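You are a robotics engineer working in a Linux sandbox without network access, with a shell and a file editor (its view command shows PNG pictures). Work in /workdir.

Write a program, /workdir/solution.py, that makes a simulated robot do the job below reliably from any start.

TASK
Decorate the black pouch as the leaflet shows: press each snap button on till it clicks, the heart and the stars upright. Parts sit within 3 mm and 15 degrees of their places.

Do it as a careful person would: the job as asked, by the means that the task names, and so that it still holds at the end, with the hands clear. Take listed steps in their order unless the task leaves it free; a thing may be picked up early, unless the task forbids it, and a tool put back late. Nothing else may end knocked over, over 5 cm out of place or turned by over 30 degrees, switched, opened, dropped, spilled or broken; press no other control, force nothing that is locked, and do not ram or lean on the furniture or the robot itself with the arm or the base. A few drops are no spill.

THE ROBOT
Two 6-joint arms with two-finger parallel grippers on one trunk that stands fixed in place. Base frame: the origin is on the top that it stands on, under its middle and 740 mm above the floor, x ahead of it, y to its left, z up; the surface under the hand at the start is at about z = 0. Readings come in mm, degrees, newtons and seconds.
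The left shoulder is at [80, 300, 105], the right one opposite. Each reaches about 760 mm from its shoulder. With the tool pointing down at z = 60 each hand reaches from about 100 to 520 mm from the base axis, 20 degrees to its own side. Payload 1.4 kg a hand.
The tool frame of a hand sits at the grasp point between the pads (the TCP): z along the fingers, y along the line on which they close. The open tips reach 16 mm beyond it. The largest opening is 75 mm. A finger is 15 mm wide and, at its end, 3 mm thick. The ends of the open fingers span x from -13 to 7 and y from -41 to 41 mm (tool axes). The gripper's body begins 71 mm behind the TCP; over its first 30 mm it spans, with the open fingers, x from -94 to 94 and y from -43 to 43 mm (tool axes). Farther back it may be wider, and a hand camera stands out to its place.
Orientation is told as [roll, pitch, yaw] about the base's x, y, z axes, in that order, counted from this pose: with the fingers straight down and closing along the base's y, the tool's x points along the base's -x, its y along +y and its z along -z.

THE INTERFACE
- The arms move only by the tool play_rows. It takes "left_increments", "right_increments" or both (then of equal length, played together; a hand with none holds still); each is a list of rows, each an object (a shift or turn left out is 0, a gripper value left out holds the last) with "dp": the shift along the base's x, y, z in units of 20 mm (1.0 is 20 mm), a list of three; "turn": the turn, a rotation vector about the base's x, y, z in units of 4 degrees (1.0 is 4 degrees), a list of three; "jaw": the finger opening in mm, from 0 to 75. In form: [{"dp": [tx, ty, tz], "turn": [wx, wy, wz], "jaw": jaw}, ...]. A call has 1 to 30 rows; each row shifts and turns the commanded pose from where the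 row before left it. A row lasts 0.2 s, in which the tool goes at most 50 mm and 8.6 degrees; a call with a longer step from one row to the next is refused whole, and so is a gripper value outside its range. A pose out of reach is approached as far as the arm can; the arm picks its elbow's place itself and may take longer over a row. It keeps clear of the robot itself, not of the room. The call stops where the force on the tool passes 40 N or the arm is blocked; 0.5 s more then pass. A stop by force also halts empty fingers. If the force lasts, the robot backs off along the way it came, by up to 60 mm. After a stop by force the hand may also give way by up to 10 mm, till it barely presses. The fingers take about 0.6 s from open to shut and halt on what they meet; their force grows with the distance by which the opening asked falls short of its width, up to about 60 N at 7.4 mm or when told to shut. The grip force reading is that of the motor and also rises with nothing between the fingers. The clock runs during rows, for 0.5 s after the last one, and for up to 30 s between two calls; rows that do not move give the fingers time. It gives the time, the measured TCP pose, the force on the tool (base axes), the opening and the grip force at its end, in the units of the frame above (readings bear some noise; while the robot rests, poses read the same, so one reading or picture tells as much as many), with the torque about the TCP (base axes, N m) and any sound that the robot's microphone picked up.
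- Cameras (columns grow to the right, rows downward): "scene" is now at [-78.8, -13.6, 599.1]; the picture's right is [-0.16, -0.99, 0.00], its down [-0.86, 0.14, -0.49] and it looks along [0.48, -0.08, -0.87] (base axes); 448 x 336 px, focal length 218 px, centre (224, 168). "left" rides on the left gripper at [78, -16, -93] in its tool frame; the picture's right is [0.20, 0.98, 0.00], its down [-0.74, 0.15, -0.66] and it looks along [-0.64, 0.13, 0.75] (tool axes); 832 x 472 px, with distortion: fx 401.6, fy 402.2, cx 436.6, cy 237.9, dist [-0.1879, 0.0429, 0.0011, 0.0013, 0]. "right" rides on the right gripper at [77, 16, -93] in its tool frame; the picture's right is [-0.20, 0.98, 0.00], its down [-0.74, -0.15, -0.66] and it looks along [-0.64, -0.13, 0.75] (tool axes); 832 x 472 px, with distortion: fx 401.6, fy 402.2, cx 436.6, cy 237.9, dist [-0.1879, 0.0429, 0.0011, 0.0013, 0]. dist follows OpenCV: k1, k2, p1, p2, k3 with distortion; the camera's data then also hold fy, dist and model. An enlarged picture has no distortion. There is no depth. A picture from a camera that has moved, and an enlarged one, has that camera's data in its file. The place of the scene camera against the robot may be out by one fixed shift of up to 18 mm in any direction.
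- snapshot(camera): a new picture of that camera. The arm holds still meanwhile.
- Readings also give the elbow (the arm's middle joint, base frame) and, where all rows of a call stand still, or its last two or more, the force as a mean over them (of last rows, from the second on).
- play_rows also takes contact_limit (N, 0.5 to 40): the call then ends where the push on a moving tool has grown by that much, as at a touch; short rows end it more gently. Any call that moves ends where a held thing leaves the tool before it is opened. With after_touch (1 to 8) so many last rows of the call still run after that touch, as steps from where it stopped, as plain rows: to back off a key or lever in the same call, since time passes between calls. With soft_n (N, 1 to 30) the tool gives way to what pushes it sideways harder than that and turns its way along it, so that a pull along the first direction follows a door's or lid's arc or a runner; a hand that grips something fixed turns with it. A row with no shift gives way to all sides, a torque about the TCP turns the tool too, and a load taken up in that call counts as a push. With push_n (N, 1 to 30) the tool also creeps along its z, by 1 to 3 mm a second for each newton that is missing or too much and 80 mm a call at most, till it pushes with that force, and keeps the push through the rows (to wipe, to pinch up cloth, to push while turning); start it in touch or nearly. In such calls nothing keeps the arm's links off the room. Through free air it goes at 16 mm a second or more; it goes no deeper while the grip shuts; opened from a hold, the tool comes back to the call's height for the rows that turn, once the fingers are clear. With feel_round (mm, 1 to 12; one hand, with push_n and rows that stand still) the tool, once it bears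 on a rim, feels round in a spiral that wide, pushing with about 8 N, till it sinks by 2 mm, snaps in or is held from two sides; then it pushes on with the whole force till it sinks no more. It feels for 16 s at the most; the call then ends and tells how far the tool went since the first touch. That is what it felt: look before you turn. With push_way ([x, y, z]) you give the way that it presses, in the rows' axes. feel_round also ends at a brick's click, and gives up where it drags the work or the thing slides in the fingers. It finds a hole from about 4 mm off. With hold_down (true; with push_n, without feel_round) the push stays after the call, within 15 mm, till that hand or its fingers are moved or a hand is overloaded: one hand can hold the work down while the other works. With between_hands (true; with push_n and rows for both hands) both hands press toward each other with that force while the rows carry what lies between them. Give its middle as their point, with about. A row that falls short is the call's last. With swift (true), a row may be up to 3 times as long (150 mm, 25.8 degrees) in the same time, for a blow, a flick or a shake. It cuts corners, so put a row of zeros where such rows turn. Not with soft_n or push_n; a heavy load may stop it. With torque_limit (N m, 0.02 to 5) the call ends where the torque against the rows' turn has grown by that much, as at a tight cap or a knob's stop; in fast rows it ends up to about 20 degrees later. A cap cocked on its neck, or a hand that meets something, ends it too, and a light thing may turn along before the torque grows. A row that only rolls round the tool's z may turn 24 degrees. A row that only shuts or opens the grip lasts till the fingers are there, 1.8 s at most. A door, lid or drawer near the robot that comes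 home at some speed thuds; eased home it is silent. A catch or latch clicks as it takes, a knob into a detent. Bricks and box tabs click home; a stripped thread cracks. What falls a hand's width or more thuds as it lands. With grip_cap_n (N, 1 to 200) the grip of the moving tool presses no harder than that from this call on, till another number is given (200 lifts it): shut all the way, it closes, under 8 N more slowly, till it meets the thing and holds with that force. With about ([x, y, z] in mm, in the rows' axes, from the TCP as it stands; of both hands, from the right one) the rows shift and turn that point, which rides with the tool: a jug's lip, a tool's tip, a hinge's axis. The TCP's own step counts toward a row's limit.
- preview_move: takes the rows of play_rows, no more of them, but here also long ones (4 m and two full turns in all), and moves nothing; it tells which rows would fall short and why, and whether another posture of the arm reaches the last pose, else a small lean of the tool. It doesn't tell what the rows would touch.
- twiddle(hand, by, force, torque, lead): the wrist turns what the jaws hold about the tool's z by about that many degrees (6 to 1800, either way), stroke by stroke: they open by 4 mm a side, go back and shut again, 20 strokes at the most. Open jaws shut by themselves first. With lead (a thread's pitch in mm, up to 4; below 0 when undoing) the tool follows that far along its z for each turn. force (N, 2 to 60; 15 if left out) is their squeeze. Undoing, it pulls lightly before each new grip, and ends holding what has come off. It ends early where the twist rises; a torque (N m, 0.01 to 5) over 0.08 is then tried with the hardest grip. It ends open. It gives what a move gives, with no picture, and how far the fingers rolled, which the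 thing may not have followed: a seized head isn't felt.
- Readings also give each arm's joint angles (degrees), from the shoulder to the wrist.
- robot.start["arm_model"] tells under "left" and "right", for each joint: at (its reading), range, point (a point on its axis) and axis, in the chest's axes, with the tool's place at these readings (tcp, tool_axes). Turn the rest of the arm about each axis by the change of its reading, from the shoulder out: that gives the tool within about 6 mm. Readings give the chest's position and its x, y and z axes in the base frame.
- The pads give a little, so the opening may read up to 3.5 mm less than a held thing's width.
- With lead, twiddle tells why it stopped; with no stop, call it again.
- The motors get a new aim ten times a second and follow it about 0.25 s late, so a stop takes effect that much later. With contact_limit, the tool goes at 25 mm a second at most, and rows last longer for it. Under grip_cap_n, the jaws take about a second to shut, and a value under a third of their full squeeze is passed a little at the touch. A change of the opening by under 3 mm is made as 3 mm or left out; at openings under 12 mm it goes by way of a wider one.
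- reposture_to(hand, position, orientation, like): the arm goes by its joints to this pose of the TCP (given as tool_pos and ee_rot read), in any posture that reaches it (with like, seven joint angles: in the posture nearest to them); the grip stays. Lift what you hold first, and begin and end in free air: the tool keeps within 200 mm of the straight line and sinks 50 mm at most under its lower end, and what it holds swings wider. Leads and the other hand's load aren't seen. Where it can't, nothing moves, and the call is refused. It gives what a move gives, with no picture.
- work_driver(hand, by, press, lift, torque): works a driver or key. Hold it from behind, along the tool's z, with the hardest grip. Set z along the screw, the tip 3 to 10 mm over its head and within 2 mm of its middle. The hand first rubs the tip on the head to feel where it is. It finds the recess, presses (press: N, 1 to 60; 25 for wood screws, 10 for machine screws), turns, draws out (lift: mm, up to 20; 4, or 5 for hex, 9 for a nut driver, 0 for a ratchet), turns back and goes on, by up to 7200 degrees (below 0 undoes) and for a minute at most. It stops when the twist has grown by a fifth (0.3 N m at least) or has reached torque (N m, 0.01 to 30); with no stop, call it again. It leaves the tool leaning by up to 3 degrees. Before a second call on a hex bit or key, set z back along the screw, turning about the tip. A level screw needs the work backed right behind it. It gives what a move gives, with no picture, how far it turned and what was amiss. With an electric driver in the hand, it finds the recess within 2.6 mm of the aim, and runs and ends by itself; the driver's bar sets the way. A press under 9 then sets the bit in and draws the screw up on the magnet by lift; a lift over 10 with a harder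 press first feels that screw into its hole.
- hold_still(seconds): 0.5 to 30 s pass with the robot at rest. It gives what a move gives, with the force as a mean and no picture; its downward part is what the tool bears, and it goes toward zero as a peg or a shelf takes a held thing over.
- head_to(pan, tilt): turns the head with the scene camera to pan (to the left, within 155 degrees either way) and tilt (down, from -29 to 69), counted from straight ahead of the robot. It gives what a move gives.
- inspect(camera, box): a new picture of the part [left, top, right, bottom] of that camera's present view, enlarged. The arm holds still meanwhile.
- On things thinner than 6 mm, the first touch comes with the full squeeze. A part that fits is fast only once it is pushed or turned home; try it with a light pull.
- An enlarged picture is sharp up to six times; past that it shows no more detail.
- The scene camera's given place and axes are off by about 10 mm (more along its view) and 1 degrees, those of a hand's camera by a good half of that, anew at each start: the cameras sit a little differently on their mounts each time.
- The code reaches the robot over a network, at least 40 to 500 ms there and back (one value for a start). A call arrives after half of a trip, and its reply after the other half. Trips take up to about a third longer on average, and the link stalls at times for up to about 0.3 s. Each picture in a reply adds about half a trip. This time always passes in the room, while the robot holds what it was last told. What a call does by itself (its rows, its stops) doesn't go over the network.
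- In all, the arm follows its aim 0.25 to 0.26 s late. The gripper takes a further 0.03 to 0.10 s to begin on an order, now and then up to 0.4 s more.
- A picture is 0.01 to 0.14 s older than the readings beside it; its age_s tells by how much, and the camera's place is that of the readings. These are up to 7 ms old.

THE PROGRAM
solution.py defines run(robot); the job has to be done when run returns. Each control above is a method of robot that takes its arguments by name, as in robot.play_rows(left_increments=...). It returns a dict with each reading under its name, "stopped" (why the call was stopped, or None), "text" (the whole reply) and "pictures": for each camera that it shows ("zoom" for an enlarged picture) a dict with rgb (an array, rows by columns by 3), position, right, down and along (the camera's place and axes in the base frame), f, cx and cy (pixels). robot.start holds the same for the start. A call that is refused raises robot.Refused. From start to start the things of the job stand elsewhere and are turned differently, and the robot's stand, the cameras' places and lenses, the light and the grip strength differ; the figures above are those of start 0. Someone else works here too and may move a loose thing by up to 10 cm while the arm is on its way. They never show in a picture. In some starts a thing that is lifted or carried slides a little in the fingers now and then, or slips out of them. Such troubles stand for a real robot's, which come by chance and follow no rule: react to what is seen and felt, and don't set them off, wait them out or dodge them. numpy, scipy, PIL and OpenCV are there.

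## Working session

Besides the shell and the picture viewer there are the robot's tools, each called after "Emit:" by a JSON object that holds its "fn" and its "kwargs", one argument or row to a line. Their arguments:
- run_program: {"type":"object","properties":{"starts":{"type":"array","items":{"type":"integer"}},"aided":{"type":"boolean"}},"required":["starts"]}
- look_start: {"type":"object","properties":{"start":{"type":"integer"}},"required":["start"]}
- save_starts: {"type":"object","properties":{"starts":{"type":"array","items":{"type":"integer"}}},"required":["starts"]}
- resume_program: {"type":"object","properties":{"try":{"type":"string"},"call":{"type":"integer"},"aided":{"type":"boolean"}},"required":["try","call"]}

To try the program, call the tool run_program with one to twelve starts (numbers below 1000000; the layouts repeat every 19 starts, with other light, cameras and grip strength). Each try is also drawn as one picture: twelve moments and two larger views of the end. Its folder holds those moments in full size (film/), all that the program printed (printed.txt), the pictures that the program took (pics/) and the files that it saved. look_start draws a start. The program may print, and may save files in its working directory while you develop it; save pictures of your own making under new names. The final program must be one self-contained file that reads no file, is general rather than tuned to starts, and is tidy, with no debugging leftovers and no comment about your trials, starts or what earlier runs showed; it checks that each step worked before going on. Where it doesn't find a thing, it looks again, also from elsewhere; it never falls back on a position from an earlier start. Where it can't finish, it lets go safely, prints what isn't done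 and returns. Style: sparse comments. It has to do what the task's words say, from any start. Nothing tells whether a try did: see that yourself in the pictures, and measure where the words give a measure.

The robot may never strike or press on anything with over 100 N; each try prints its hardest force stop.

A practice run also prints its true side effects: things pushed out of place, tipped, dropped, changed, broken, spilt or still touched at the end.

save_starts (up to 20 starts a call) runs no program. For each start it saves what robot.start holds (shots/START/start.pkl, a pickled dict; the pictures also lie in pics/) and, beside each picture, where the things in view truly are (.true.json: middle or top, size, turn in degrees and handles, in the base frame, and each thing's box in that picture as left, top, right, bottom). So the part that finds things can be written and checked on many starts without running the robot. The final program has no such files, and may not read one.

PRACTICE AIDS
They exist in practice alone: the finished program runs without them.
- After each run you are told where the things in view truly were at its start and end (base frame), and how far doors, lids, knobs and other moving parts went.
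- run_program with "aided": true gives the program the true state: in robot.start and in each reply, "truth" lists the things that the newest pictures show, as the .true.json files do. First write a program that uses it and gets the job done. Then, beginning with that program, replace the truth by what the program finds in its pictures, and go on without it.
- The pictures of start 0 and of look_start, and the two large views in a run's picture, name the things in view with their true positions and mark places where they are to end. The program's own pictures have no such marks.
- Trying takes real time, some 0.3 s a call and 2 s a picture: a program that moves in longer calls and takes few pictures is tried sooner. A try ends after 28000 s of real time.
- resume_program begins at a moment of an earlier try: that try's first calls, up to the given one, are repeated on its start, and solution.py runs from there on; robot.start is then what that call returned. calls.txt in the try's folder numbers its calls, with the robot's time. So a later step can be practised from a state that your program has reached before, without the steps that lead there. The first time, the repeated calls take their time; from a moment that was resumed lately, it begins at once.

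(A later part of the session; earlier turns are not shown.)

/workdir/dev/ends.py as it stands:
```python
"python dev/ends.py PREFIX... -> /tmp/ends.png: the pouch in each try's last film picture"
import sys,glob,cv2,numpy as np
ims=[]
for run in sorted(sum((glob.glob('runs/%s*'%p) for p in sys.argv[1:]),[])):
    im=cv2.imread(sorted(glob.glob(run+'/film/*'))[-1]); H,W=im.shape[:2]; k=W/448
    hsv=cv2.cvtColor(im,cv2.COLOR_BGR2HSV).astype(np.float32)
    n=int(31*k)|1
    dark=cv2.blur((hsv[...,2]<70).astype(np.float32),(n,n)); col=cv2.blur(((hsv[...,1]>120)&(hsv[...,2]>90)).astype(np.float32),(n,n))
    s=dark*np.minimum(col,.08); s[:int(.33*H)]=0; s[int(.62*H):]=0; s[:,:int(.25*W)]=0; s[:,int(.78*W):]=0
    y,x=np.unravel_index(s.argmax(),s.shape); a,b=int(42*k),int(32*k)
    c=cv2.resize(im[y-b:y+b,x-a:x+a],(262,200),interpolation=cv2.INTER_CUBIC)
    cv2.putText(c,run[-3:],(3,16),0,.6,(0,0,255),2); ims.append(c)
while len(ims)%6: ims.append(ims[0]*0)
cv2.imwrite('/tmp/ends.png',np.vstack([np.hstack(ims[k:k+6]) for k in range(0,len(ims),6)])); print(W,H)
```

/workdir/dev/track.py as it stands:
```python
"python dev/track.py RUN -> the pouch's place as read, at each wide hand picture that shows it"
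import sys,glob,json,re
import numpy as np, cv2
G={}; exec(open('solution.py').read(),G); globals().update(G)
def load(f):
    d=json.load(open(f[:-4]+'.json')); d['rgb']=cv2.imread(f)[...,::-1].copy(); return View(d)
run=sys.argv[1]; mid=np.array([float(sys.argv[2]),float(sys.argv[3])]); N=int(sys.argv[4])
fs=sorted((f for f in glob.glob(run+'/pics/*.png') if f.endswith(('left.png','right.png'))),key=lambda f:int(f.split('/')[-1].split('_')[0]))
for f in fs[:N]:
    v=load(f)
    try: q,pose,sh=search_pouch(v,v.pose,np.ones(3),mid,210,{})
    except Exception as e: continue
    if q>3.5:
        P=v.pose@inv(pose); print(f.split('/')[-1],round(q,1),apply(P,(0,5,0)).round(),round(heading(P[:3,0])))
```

Emit:
{"fn": "run_program", "kwargs": {
  "starts": [160,161,162,163,164,165,166,167,168,169,170,171]
}}

```text
start 160: the program ran to its end; ended at 617 s after 374 calls; force stops 0; side effects: none; picture: runs/055_start160/film.png
truly, at the start (base frame, mm): leather pouch middle [305.0, 60.0, 7.0], turned -90.0 degrees; round snap button middle [324.0, 442.0, 8.0], turned 111.0 degrees; star snap button middle [402.0, -81.0, 6.0], turned -61.0 degrees; round snap button middle [400.0, 219.0, 8.0], turned -68.0 degrees; round snap button middle [62.0, 163.0, 8.0], turned -108.0 degrees; round snap button middle [183.0, -15.0, 8.0], turned -113.0 degrees; round snap button middle [388.0, -224.0, 8.0], turned -64.0 degrees; round snap button middle [150.0, 132.0, 8.0], turned 85.0 degrees; heart snap button middle [135.0, -10.0, 7.0], turned -166.0 degrees; star snap button middle [402.0, 57.0, 6.0], turned -72.0 degrees; round snap button middle [228.0, -129.0, 8.0], turned -170.0 degrees; spare snap button middle [318.0, 324.0, 17.0], turned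 -90.0 degrees; button board middle [295.0, 280.0, 6.0], turned -90.0 degrees; leaflet middle [547.0, 192.0, 133.0], turned -89.0 degrees; spare snap button middle [318.0, -160.0, 17.0], turned -90.0 degrees; button board middle [295.0, -160.0, 6.0], turned -90.0 degrees
truly, at the end (base frame, mm): leather pouch middle [307.0, 61.0, 7.0], turned -90.0 degrees; round snap button middle [343.0, 29.0, 23.0], turned 74.0 degrees; star snap button middle [272.0, 88.0, 21.0], turned -163.0 degrees; round snap button middle [292.0, 137.0, 23.0], turned 57.0 degrees; round snap button middle [292.0, -14.0, 23.0], turned 178.0 degrees; round snap button middle [342.0, 94.0, 23.0], turned -77.0 degrees; round snap button middle [322.0, 121.0, 23.0], turned -46.0 degrees; round snap button middle [322.0, 2.0, 23.0], turned 102.0 degrees; heart snap button middle [309.0, 61.0, 22.0], turned -89.0 degrees; star snap button middle [273.0, 33.0, 21.0], turned -91.0 degrees; round snap button middle [350.0, 62.0, 23.0], turned 133.0 degrees; button board middle [295.0, 280.0, 6.0], turned -90.0 degrees; spare snap button middle [318.0, 324.0, 17.0], turned -90.0 degrees
Setback: the left arm fell short of a pose.
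All ten buttons snapped in.

start 161: the program ran to its end; ended at 769 s after 497 calls; force stops 0; side effects: none; picture: runs/055_start161/film.png
truly, at the start (base frame, mm): leather pouch middle [305.0, 60.0, 7.0], turned -90.0 degrees; round snap button middle [435.0, 15.0, 8.0], turned -148.0 degrees; star snap button middle [396.0, 228.0, 6.0], turned -25.0 degrees; round snap button middle [139.0, 136.0, 8.0], turned 41.0 degrees; round snap button middle [69.0, 148.0, 8.0], turned 43.0 degrees; round snap button middle [398.0, 183.0, 8.0], turned -7.0 degrees; round snap button middle [422.0, -60.0, 8.0], turned -22.0 degrees; round snap button middle [352.0, -261.0, 8.0], turned 120.0 degrees; heart snap button middle [183.0, -126.0, 7.0], turned 14.0 degrees; star snap button middle [397.0, -126.0, 6.0], turned 57.0 degrees; round snap button middle [174.0, -23.0, 8.0], turned 29.0 degrees; spare snap button middle [318.0, 324.0, 17.0], turned -90.0 degrees; button board middle [295.0, 280.0, 6.0], turned -90.0 degrees; spare snap button middle [318.0, -160.0, 17.0], turned -90.0 degrees; button board middle [295.0, -160.0, 6.0], turned -90.0 degrees; leaflet middle [572.0, 129.0, 133.0], turned -88.0 degrees
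truly, at the end (base frame, mm): leather pouch middle [308.0, 62.0, 7.0], turned -90.0 degrees; round snap button middle [344.0, 29.0, 23.0], turned -114.0 degrees; star snap button middle [274.0, 35.0, 21.0], turned -18.0 degrees; round snap button middle [293.0, 137.0, 23.0], turned 78.0 degrees; round snap button middle [294.0, -13.0, 23.0], turned -29.0 degrees; round snap button middle [344.0, 95.0, 23.0], turned -119.0 degrees; round snap button middle [323.0, 122.0, 23.0], turned 14.0 degrees; round snap button middle [324.0, 3.0, 23.0], turned -169.0 degrees; heart snap button middle [310.0, 62.0, 22.0], turned -91.0 degrees; star snap button middle [272.0, 91.0, 21.0], turned 54.0 degrees; round snap button middle [351.0, 63.0, 23.0], turned 64.0 degrees; button board middle [295.0, 280.0, 6.0], turned -90.0 degrees; spare snap button middle [318.0, 324.0, 17.0], turned -90.0 degrees
All ten buttons snapped in.

start 162: the program ran to its end; ended at 797 s after 500 calls; force stops 0; side effects: none; picture: runs/055_start162/film.png
truly, at the start (base frame, mm): leather pouch middle [328.0, -41.0, 7.0], turned 180.0 degrees; round snap button middle [334.0, 292.0, 8.0], turned -145.0 degrees; round snap button middle [403.0, 112.0, 8.0], turned -152.0 degrees; round snap button middle [424.0, 223.0, 8.0], turned -19.0 degrees; round snap button middle [398.0, -325.0, 8.0], turned -41.0 degrees; heart snap button middle [369.0, -144.0, 7.0], turned -123.0 degrees; spare snap button middle [318.0, -260.0, 17.0], turned -90.0 degrees; button board middle [295.0, -260.0, 6.0], turned -90.0 degrees; button board middle [295.0, 180.0, 6.0], turned -90.0 degrees; suede tassel middle [649.0, -370.0, 305.0], turned -96.0 degrees; leaflet middle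 [563.0, 31.0, 133.0], turned -92.0 degrees; suede tassel middle [649.0, -460.0, 305.0], turned -91.0 degrees; suede tassel middle [649.0, -550.0, 305.0], turned -86.0 degrees
truly, at the end (base frame, mm): leather pouch middle [309.0, -20.0, 7.0], turned 179.0 degrees; star snap button middle [282.0, 14.0, 21.0], turned 179.0 degrees; round snap button middle [385.0, -6.0, 23.0], turned 126.0 degrees; round snap button middle [234.0, -4.0, 23.0], turned -151.0 degrees; round snap button middle [342.0, -56.0, 23.0], turned -17.0 degrees; round snap button middle [369.0, -36.0, 23.0], turned -154.0 degrees; round snap button middle [249.0, -34.0, 23.0], turned 67.0 degrees; heart snap button middle [309.0, -22.0, 22.0], turned 179.0 degrees; star snap button middle [337.0, 16.0, 21.0], turned 36.0 degrees; round snap button middle [309.0, -63.0, 23.0], turned -124.0 degrees; button board middle [295.0, -260.0, 6.0], turned -90.0 degrees; button board middle [295.0, 180.0, 6.0], turned -90.0 degrees; scrap tray middle [215.0, -765.0, 11.0], turned -90.0 degrees
Setback: the right arm fell short of a pose.
Setback: the right arm fell short of a pose.
All ten buttons snapped in.

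start 163: the program ran to its end; ended at 515 s after 358 calls; force stops 0; side effects: none; picture: runs/055_start163/film.png
truly, at the start (base frame, mm): leather pouch middle [365.0, 142.0, 7.0], turned -85.0 degrees; round snap button middle [456.0, 358.0, 8.0], turned -160.0 degrees; round snap button middle [265.0, 520.0, 8.0], turned 111.0 degrees; round snap button middle [235.0, 256.0, 8.0], turned 106.0 degrees; round snap button middle [215.0, 116.0, 8.0], turned -129.0 degrees; round snap button middle [177.0, -21.0, 8.0], turned 105.0 degrees; heart snap button middle [138.0, 98.0, 7.0], turned -162.0 degrees; star snap button middle [392.0, -11.0, 6.0], turned 105.0 degrees; round snap button middle [62.0, -79.0, 8.0], turned 87.0 degrees; spare snap button middle [318.0, 424.0, 17.0], turned -90.0 degrees; spare snap button middle [318.0, -60.0, 17.0], turned -90.0 degrees; button board middle [295.0, -60.0, 6.0], turned -90.0 degrees; button board middle [295.0, 380.0, 6.0], turned -90.0 degrees; suede tassel middle [649.0, -170.0, 305.0], turned -96.0 degrees; leaflet middle [573.0, 103.0, 133.0], turned -93.0 degrees
truly, at the end (base frame, mm): leather pouch middle [366.0, 143.0, 7.0], turned -84.0 degrees; round snap button middle [405.0, 114.0, 23.0], turned 60.0 degrees; star snap button middle [334.0, 113.0, 21.0], turned -12.0 degrees; round snap button middle [344.0, 217.0, 23.0], turned 15.0 degrees; round snap button middle [359.0, 67.0, 23.0], turned 63.0 degrees; round snap button middle [399.0, 179.0, 23.0], turned 58.0 degrees; round snap button middle [376.0, 204.0, 23.0], turned -88.0 degrees; round snap button middle [387.0, 85.0, 23.0], turned -164.0 degrees; heart snap button middle [368.0, 143.0, 22.0], turned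 -86.0 degrees; star snap button middle [328.0, 167.0, 21.0], turned 131.0 degrees; round snap button middle [409.0, 147.0, 23.0], turned 21.0 degrees; scrap tray middle [215.0, -565.0, 11.0], turned -90.0 degrees; button board middle [295.0, 380.0, 6.0], turned -90.0 degrees; spare snap button middle [318.0, 424.0, 17.0], turned -90.0 degrees
All ten buttons snapped in.

start 164: the program ran to its end; ended at 558 s after 356 calls; force stops 0; side effects: none; picture: runs/055_start164/film.png
truly, at the start (base frame, mm): leather pouch middle [255.0, 60.0, 7.0], turned -90.0 degrees; round snap button middle [152.0, 271.0, 8.0], turned 70.0 degrees; star snap button middle [343.0, 380.0, 6.0], turned 136.0 degrees; round snap button middle [145.0, 48.0, 8.0], turned -89.0 degrees; round snap button middle [345.0, 446.0, 8.0], turned 143.0 degrees; round snap button middle [461.0, -195.0, 8.0], turned -84.0 degrees; round snap button middle [96.0, 90.0, 8.0], turned 151.0 degrees; heart snap button middle [228.0, -270.0, 7.0], turned -175.0 degrees; star snap button middle [45.0, -78.0, 6.0], turned -18.0 degrees; round snap button middle [100.0, -14.0, 8.0], turned -10.0 degrees; leaflet middle [505.0, 180.0, 133.0], turned -98.0 degrees; button board middle [245.0, 280.0, 6.0], turned -90.0 degrees; spare snap button middle [268.0, -160.0, 17.0], turned -90.0 degrees; button board middle [245.0, -160.0, 6.0], turned -90.0 degrees; suede tassel middle [599.0, -270.0, 305.0], turned -96.0 degrees
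truly, at the end (base frame, mm): leather pouch middle [258.0, 60.0, 7.0], turned -90.0 degrees; round snap button middle [294.0, 27.0, 23.0], turned -75.0 degrees; star snap button middle [223.0, 89.0, 21.0], turned -18.0 degrees; round snap button middle [243.0, 135.0, 23.0], turned -170.0 degrees; round snap button middle [243.0, -15.0, 23.0], turned -70.0 degrees; round snap button middle [294.0, 93.0, 23.0], turned 71.0 degrees; round snap button middle [273.0, 120.0, 23.0], turned -66.0 degrees; round snap button middle [273.0, 0.0, 23.0], turned -175.0 degrees; heart snap button middle [260.0, 60.0, 22.0], turned -89.0 degrees; star snap button middle [224.0, 33.0, 21.0], turned -18.0 degrees; round snap button middle [301.0, 60.0, 23.0], turned -83.0 degrees; scrap tray middle [165.0, -665.0, 11.0], turned -90.0 degrees; button board middle [245.0, 280.0, 6.0], turned -90.0 degrees; spare snap button middle [268.0, 324.0, 17.0], turned -90.0 degrees; button board middle [245.0, -160.0, 6.0], turned -90.0 degrees; spare snap button middle [268.0, -160.0, 17.0], turned -90.0 degrees
All ten buttons snapped in.

start 165: the program ran to its end; ended at 639 s after 381 calls; force stops 0; side effects: none; picture: runs/055_start165/film.png
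truly, at the start (base frame, mm): leather pouch middle [305.0, -240.0, 7.0], turned -90.0 degrees; round snap button middle [421.0, -166.0, 8.0], turned 160.0 degrees; star snap button middle [103.0, -93.0, 6.0], turned -54.0 degrees; round snap button middle [103.0, -146.0, 8.0], turned -155.0 degrees; round snap button middle [411.0, 35.0, 8.0], turned 119.0 degrees; round snap button middle [160.0, -262.0, 8.0], turned 140.0 degrees; round snap button middle [114.0, -445.0, 8.0], turned 58.0 degrees; round snap button middle [189.0, -150.0, 8.0], turned 149.0 degrees; heart snap button middle [386.0, -546.0, 7.0], turned 166.0 degrees; star snap button middle [170.0, -551.0, 6.0], turned -44.0 degrees; round snap button middle [415.0, -420.0, 8.0], turned 63.0 degrees; leaflet middle [562.0, -322.0, 133.0], turned -93.0 degrees; spare snap button middle [318.0, -460.0, 17.0], turned -90.0 degrees; button board middle [295.0, -460.0, 6.0], turned -90.0 degrees; spare snap button middle [318.0, 24.0, 17.0], turned -90.0 degrees; button board middle [295.0, -20.0, 6.0], turned -90.0 degrees
truly, at the end (base frame, mm): leather pouch middle [307.0, -240.0, 7.0], turned -89.0 degrees; round snap button middle [343.0, -273.0, 23.0], turned 35.0 degrees; star snap button middle [272.0, -212.0, 21.0], turned -18.0 degrees; round snap button middle [291.0, -165.0, 23.0], turned -172.0 degrees; round snap button middle [293.0, -316.0, 23.0], turned 83.0 degrees; round snap button middle [342.0, -207.0, 23.0], turned -165.0 degrees; round snap button middle [321.0, -181.0, 23.0], turned 149.0 degrees; round snap button middle [323.0, -300.0, 23.0], turned 113.0 degrees; heart snap button middle [309.0, -240.0, 22.0], turned -90.0 degrees; star snap button middle [271.0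, -268.0, 21.0], turned 54.0 degrees; round snap button middle [350.0, -240.0, 23.0], turned 137.0 degrees; button board middle [295.0, -460.0, 6.0], turned -90.0 degrees; spare snap button middle [318.0, -460.0, 17.0], turned -90.0 degrees
All ten buttons snapped in.

start 166: the program ran to its end; ended at 565 s after 375 calls; force stops 0; side effects: none; picture: runs/055_start166/film.png
truly, at the start (base frame, mm): leather pouch middle [334.0, -248.0, 7.0], turned -69.0 degrees; round snap button middle [450.0, 2.0, 8.0], turned -28.0 degrees; star snap button middle [70.0, -116.0, 6.0], turned -144.0 degrees; round snap button middle [200.0, -189.0, 8.0], turned 71.0 degrees; round snap button middle [79.0, -28.0, 8.0], turned 4.0 degrees; round snap button middle [140.0, -110.0, 8.0], turned -19.0 degrees; round snap button middle [120.0, -458.0, 8.0], turned -142.0 degrees; round snap button middle [65.0, -443.0, 8.0], turned -150.0 degrees; star snap button middle [165.0, -251.0, 6.0], turned 114.0 degrees; round snap button middle [377.0, -414.0, 8.0], turned 99.0 degrees; leaflet middle [563.0, -250.0, 133.0], turned -93.0 degrees; spare snap button middle [318.0, -460.0, 17.0], turned -90.0 degrees; button board middle [295.0, -460.0, 6.0], turned -90.0 degrees; spare snap button middle [318.0, 24.0, 17.0], turned -90.0 degrees; button board middle [295.0, -20.0, 6.0], turned -90.0 degrees; suede tassel middle [649.0, -570.0, 305.0], turned -96.0 degrees
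truly, at the end (base frame, mm): leather pouch middle [336.0, -248.0, 7.0], turned -70.0 degrees; round snap button middle [381.0, -267.0, 23.0], turned -9.0 degrees; star snap button middle [314.0, -287.0, 21.0], turned -142.0 degrees; round snap button middle [297.0, -182.0, 23.0], turned 91.0 degrees; round snap button middle [348.0, -324.0, 23.0], turned -30.0 degrees; round snap button middle [359.0, -205.0, 23.0], turned -72.0 degrees; round snap button middle [331.0, -187.0, 23.0], turned -124.0 degrees; round snap button middle [371.0, -299.0, 23.0], turned -167.0 degrees; heart snap button middle [338.0, -247.0, 22.0], turned -72.0 degrees; star snap button middle [295.0, -234.0, 21.0], turned -141.0 degrees; round snap button middle [377.0, -234.0, 23.0], turned 155.0 degrees; button board middle [295.0, -460.0, 6.0], turned -90.0 degrees; spare snap button middle [318.0, -460.0, 17.0], turned -90.0 degrees
All ten buttons snapped in.

start 167: the program ran to its end; ended at 768 s after 392 calls; force stops 0; side effects: none; picture: runs/055_start167/film.png
truly, at the start (base frame, mm): leather pouch middle [305.0, 60.0, 7.0], turned -90.0 degrees; star snap button middle [130.0, 240.0, 6.0], turned -80.0 degrees; round snap button middle [414.0, 299.0, 8.0], turned 101.0 degrees; round snap button middle [426.0, 384.0, 8.0], turned -101.0 degrees; round snap button middle [404.0, 182.0, 8.0], turned 82.0 degrees; round snap button middle [425.0, -125.0, 8.0], turned 162.0 degrees; round snap button middle [413.0, -24.0, 8.0], turned -132.0 degrees; heart snap button middle [164.0, -235.0, 7.0], turned -99.0 degrees; star snap button middle [191.0, 154.0, 6.0], turned 6.0 degrees; round snap button middle [78.0, -102.0, 8.0], turned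 108.0 degrees; button board middle [295.0, 280.0, 6.0], turned -90.0 degrees; spare snap button middle [318.0, -160.0, 17.0], turned -90.0 degrees; button board middle [295.0, -160.0, 6.0], turned -90.0 degrees; leaflet middle [566.0, 106.0, 133.0], turned -93.0 degrees; suede tassel middle [649.0, -270.0, 305.0], turned -96.0 degrees; suede tassel middle [649.0, -360.0, 305.0], turned -91.0 degrees
truly, at the end (base frame, mm): leather pouch middle [306.0, 61.0, 7.0], turned -90.0 degrees; round snap button middle [342.0, 27.0, 23.0], turned -124.0 degrees; star snap button middle [272.0, 88.0, 21.0], turned -162.0 degrees; round snap button middle [292.0, 136.0, 23.0], turned 10.0 degrees; round snap button middle [291.0, -15.0, 23.0], turned -139.0 degrees; round snap button middle [342.0, 93.0, 23.0], turned 134.0 degrees; round snap button middle [322.0, 120.0, 23.0], turned 161.0 degrees; round snap button middle [321.0, 1.0, 23.0], turned 104.0 degrees; heart snap button middle [308.0, 61.0, 22.0], turned -91.0 degrees; star snap button middle [270.0, 34.0, 21.0], turned 54.0 degrees; round snap button middle [349.0, 60.0, 23.0], turned 34.0 degrees; button board middle [295.0, 280.0, 6.0], turned -90.0 degrees; spare snap button middle [318.0, 324.0, 17.0], turned -90.0 degrees
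All ten buttons snapped in.

start 168: the program ran to its end; ended at 807 s after 432 calls; force stops 0; side effects: none; picture: runs/055_start168/film.png
truly, at the start (base frame, mm): leather pouch middle [305.0, -140.0, 7.0], turned -90.0 degrees; round snap button middle [149.0, 197.0, 8.0], turned 177.0 degrees; star snap button middle [162.0, -214.0, 6.0], turned 59.0 degrees; round snap button middle [76.0, 121.0, 8.0], turned -160.0 degrees; round snap button middle [377.0, 117.0, 8.0], turned 12.0 degrees; round snap button middle [125.0, 43.0, 8.0], turned 160.0 degrees; round snap button middle [427.0, -129.0, 8.0], turned 23.0 degrees; round snap button middle [383.0, -480.0, 8.0], turned 76.0 degrees; round snap button middle [367.0, -348.0, 8.0], turned 134.0 degrees; spare snap button middle [318.0, -360.0, 17.0], turned -90.0 degrees; button board middle [295.0, -360.0, 6.0], turned -90.0 degrees; spare snap button middle [318.0, 124.0, 17.0], turned -90.0 degrees; leaflet middle [570.0, -159.0, 133.0], turned -87.0 degrees; button board middle [295.0, 80.0, 6.0], turned -90.0 degrees; suede tassel middle [649.0, -470.0, 305.0], turned -96.0 degrees; suede tassel middle [649.0, -560.0, 305.0], turned -91.0 degrees
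truly, at the end (base frame, mm): leather pouch middle [307.0, -139.0, 7.0], turned -91.0 degrees; round snap button middle [342.0, -173.0, 23.0], turned 51.0 degrees; star snap button middle [271.0, -111.0, 21.0], turned 124.0 degrees; round snap button middle [290.0, -214.0, 23.0], turned -25.0 degrees; round snap button middle [343.0, -107.0, 23.0], turned 34.0 degrees; round snap button middle [321.0, -199.0, 23.0], turned 129.0 degrees; heart snap button middle [309.0, -139.0, 22.0], turned -91.0 degrees; star snap button middle [271.0, -168.0, 21.0], turned -165.0 degrees; button board middle [295.0, -360.0, 6.0], turned -90.0 degrees; spare snap button middle [318.0, -360.0, 17.0], turned -90.0 degrees
All ten buttons snapped in.

start 169: the program ran to its end; ended at 546 s after 371 calls; force stops 0; side effects: none; picture: runs/055_start169/film.png
truly, at the start (base frame, mm): leather pouch middle [315.0, -95.0, 7.0], turned -45.0 degrees; star snap button middle [247.0, 193.0, 6.0], turned -81.0 degrees; round snap button middle [101.0, 162.0, 8.0], turned -99.0 degrees; round snap button middle [448.0, -89.0, 8.0], turned 19.0 degrees; heart snap button middle [419.0, -343.0, 7.0], turned -4.0 degrees; star snap button middle [467.0, -146.0, 6.0], turned -156.0 degrees; round snap button middle [559.0, -224.0, 8.0], turned -28.0 degrees; button board middle [463.0, -258.0, 6.0], turned -45.0 degrees; spare snap button middle [479.0, -242.0, 17.0], turned -45.0 degrees; spare snap button middle [137.0, 100.0, 17.0], turned -45.0 degrees; button board middle [152.0, 53.0, 6.0], turned -45.0 degrees; leaflet middle [532.0, 57.0, 133.0], turned -38.0 degrees
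truly, at the end (base frame, mm): leather pouch middle [316.0, -95.0, 7.0], turned -45.0 degrees; round snap button middle [364.0, -94.0, 23.0], turned 124.0 degrees; star snap button middle [272.0, -101.0, 21.0], turned -119.0 degrees; round snap button middle [252.0, -53.0, 23.0], turned 1.0 degrees; round snap button middle [358.0, -159.0, 23.0], turned -163.0 degrees; round snap button middle [318.0, -47.0, 23.0], turned -45.0 degrees; round snap button middle [284.0, -43.0, 23.0], turned 118.0 degrees; round snap button middle [369.0, -127.0, 23.0], turned 119.0 degrees; heart snap button middle [317.0, -94.0, 22.0], turned -46.0 degrees; star snap button middle [312.0, -141.0, 21.0], turned -116.0 degrees; round snap button middle [346.0, -65.0, 23.0], turned 88.0 degrees; spare snap button middle [137.0, 100.0, 17.0], turned -45.0 degrees; button board middle [152.0, 53.0, 6.0], turned -45.0 degrees; leaflet middle [532.0, 57.0, 133.0], turned -38.0 degrees
All ten buttons snapped in.

start 170: the program ran to its end; ended at 678 s after 461 calls; force stops 0; side effects: none; picture: runs/055_start170/film.png
truly, at the start (base frame, mm): leather pouch middle [262.0, -156.0, 7.0], turned -77.0 degrees; round snap button middle [157.0, 42.0, 8.0], turned 95.0 degrees; star snap button middle [59.0, 64.0, 6.0], turned -80.0 degrees; round snap button middle [152.0, 0.0, 8.0], turned -95.0 degrees; round snap button middle [155.0, 101.0, 8.0], turned -164.0 degrees; round snap button middle [420.0, -49.0, 8.0], turned 61.0 degrees; round snap button middle [379.0, -186.0, 8.0], turned -121.0 degrees; round snap button middle [409.0, -303.0, 8.0], turned 161.0 degrees; star snap button middle [393.0, -450.0, 6.0], turned -33.0 degrees; round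 snap button middle [84.0, -447.0, 8.0], turned -125.0 degrees; spare snap button middle [318.0, -360.0, 17.0], turned -90.0 degrees; button board middle [295.0, -360.0, 6.0], turned -90.0 degrees; spare snap button middle [318.0, 124.0, 17.0], turned -90.0 degrees; button board middle [295.0, 80.0, 6.0], turned -90.0 degrees; leaflet middle [568.0, -52.0, 133.0], turned -86.0 degrees
truly, at the end (base frame, mm): leather pouch middle [264.0, -156.0, 7.0], turned -77.0 degrees; round snap button middle [306.0, -180.0, 23.0], turned 97.0 degrees; star snap button middle [238.0, -191.0, 21.0], turned -77.0 degrees; round snap button middle [233.0, -86.0, 23.0], turned -119.0 degrees; round snap button middle [267.0, -233.0, 23.0], turned 173.0 degrees; round snap button middle [292.0, -116.0, 23.0], turned -51.0 degrees; round snap button middle [266.0, -94.0, 23.0], turned -163.0 degrees; round snap button middle [292.0, -211.0, 23.0], turned -137.0 degrees; heart snap button middle [266.0, -155.0, 22.0], turned -78.0 degrees; star snap button middle [223.0, -136.0, 21.0], turned 68.0 degrees; round snap button middle [306.0, -146.0, 23.0], turned -132.0 degrees; button board middle [295.0, -360.0, 6.0], turned -90.0 degrees; spare snap button middle [318.0, -360.0, 17.0], turned -90.0 degrees
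All ten buttons snapped in.

start 171: the program ran to its end; ended at 612 s after 376 calls; force stops 0; side effects: none; picture: runs/055_start171/film.png
truly, at the start (base frame, mm): leather pouch middle [305.0, -140.0, 7.0], turned -90.0 degrees; round snap button middle [361.0, 221.0, 8.0], turned -23.0 degrees; round snap button middle [132.0, 99.0, 8.0], turned -82.0 degrees; round snap button middle [391.0, -320.0, 8.0], turned -21.0 degrees; round snap button middle [301.0, -464.0, 8.0], turned 30.0 degrees; heart snap button middle [422.0, -219.0, 7.0], turned 46.0 degrees; star snap button middle [434.0, -395.0, 6.0], turned 123.0 degrees; spare snap button middle [318.0, -360.0, 17.0], turned -90.0 degrees; button board middle [295.0, -360.0, 6.0], turned -90.0 degrees; leaflet middle [584.0, -135.0, 133.0], turned -91.0 degrees; button board middle [295.0, 80.0, 6.0], turned -90.0 degrees; suede tassel middle [649.0, -470.0, 305.0], turned -96.0 degrees; suede tassel middle [649.0, -560.0, 305.0], turned -91.0 degrees; pompom keyring middle [649.0, 560.0, 309.0], turned -84.0 degrees
truly, at the end (base frame, mm): leather pouch middle [306.0, -139.0, 7.0], turned -90.0 degrees; round snap button middle [342.0, -172.0, 23.0], turned -132.0 degrees; star snap button middle [272.0, -112.0, 21.0], turned -163.0 degrees; round snap button middle [291.0, -214.0, 23.0], turned -149.0 degrees; round snap button middle [321.0, -199.0, 23.0], turned 84.0 degrees; heart snap button middle [308.0, -139.0, 22.0], turned -91.0 degrees; star snap button middle [273.0, -167.0, 21.0], turned -90.0 degrees; button board middle [295.0, -360.0, 6.0], turned -90.0 degrees; spare snap button middle [318.0, -360.0, 17.0], turned -90.0 degrees
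All ten buttons snapped in.
```

```bash
cd /workdir && cmp solution.py runs/055_start171/solution.py && echo "same file as tested"; python dev/ends.py 055; cat runs/055_start*/printed.txt | sort | uniq -c; python dev/track.py runs/055_start162 328 -41 16
```

```text
same file as tested
640 400
     12 All ten buttons snapped in.
      1 Setback: the left arm fell short of a pose.
      2 Setback: the right arm fell short of a pose.
030_right.png 8.0 [332. -39.  -1.] 176
033_right.png 9.8 [312. -16.  -1.] 177
035_right.png 9.7 [316. -22.  -2.] 177
038_right.png 9.0 [319. -14.  -2.] 177
049_right.png 9.7 [318. -13.  -3.] 177
060_right.png 9.0 [318. -13.  -2.] 177
071_left.png 10.0 [307. -43.   3.] 180
074_left.png 9.0 [307. -43.   4.] -180
076_left.png 9.9 [304. -47.   4.] 180
133_left.png 10.4 [305. -47.  10.] 180
```

View /tmp/ends.png

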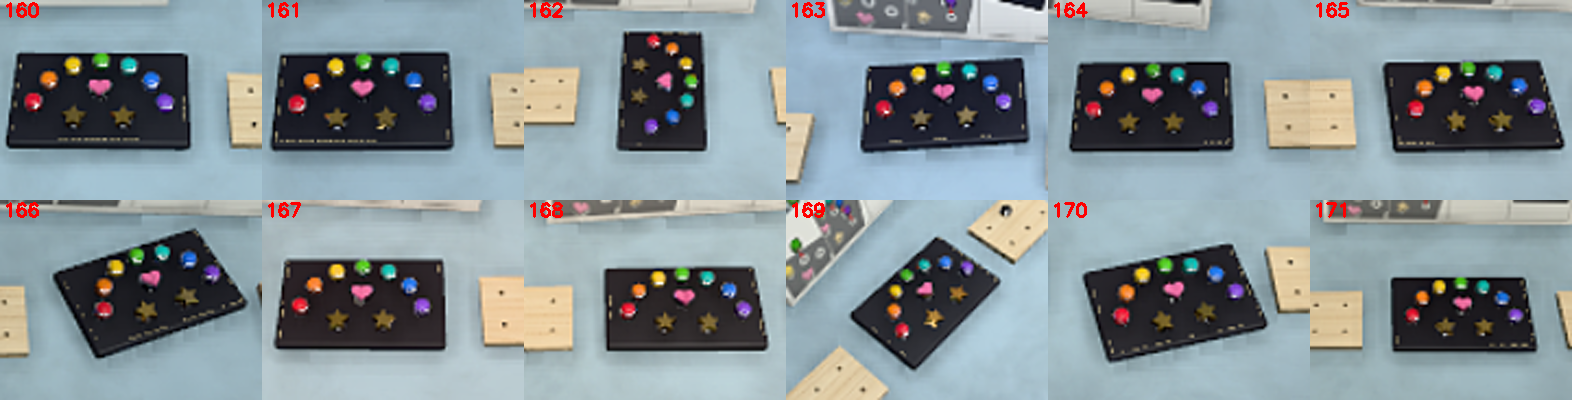

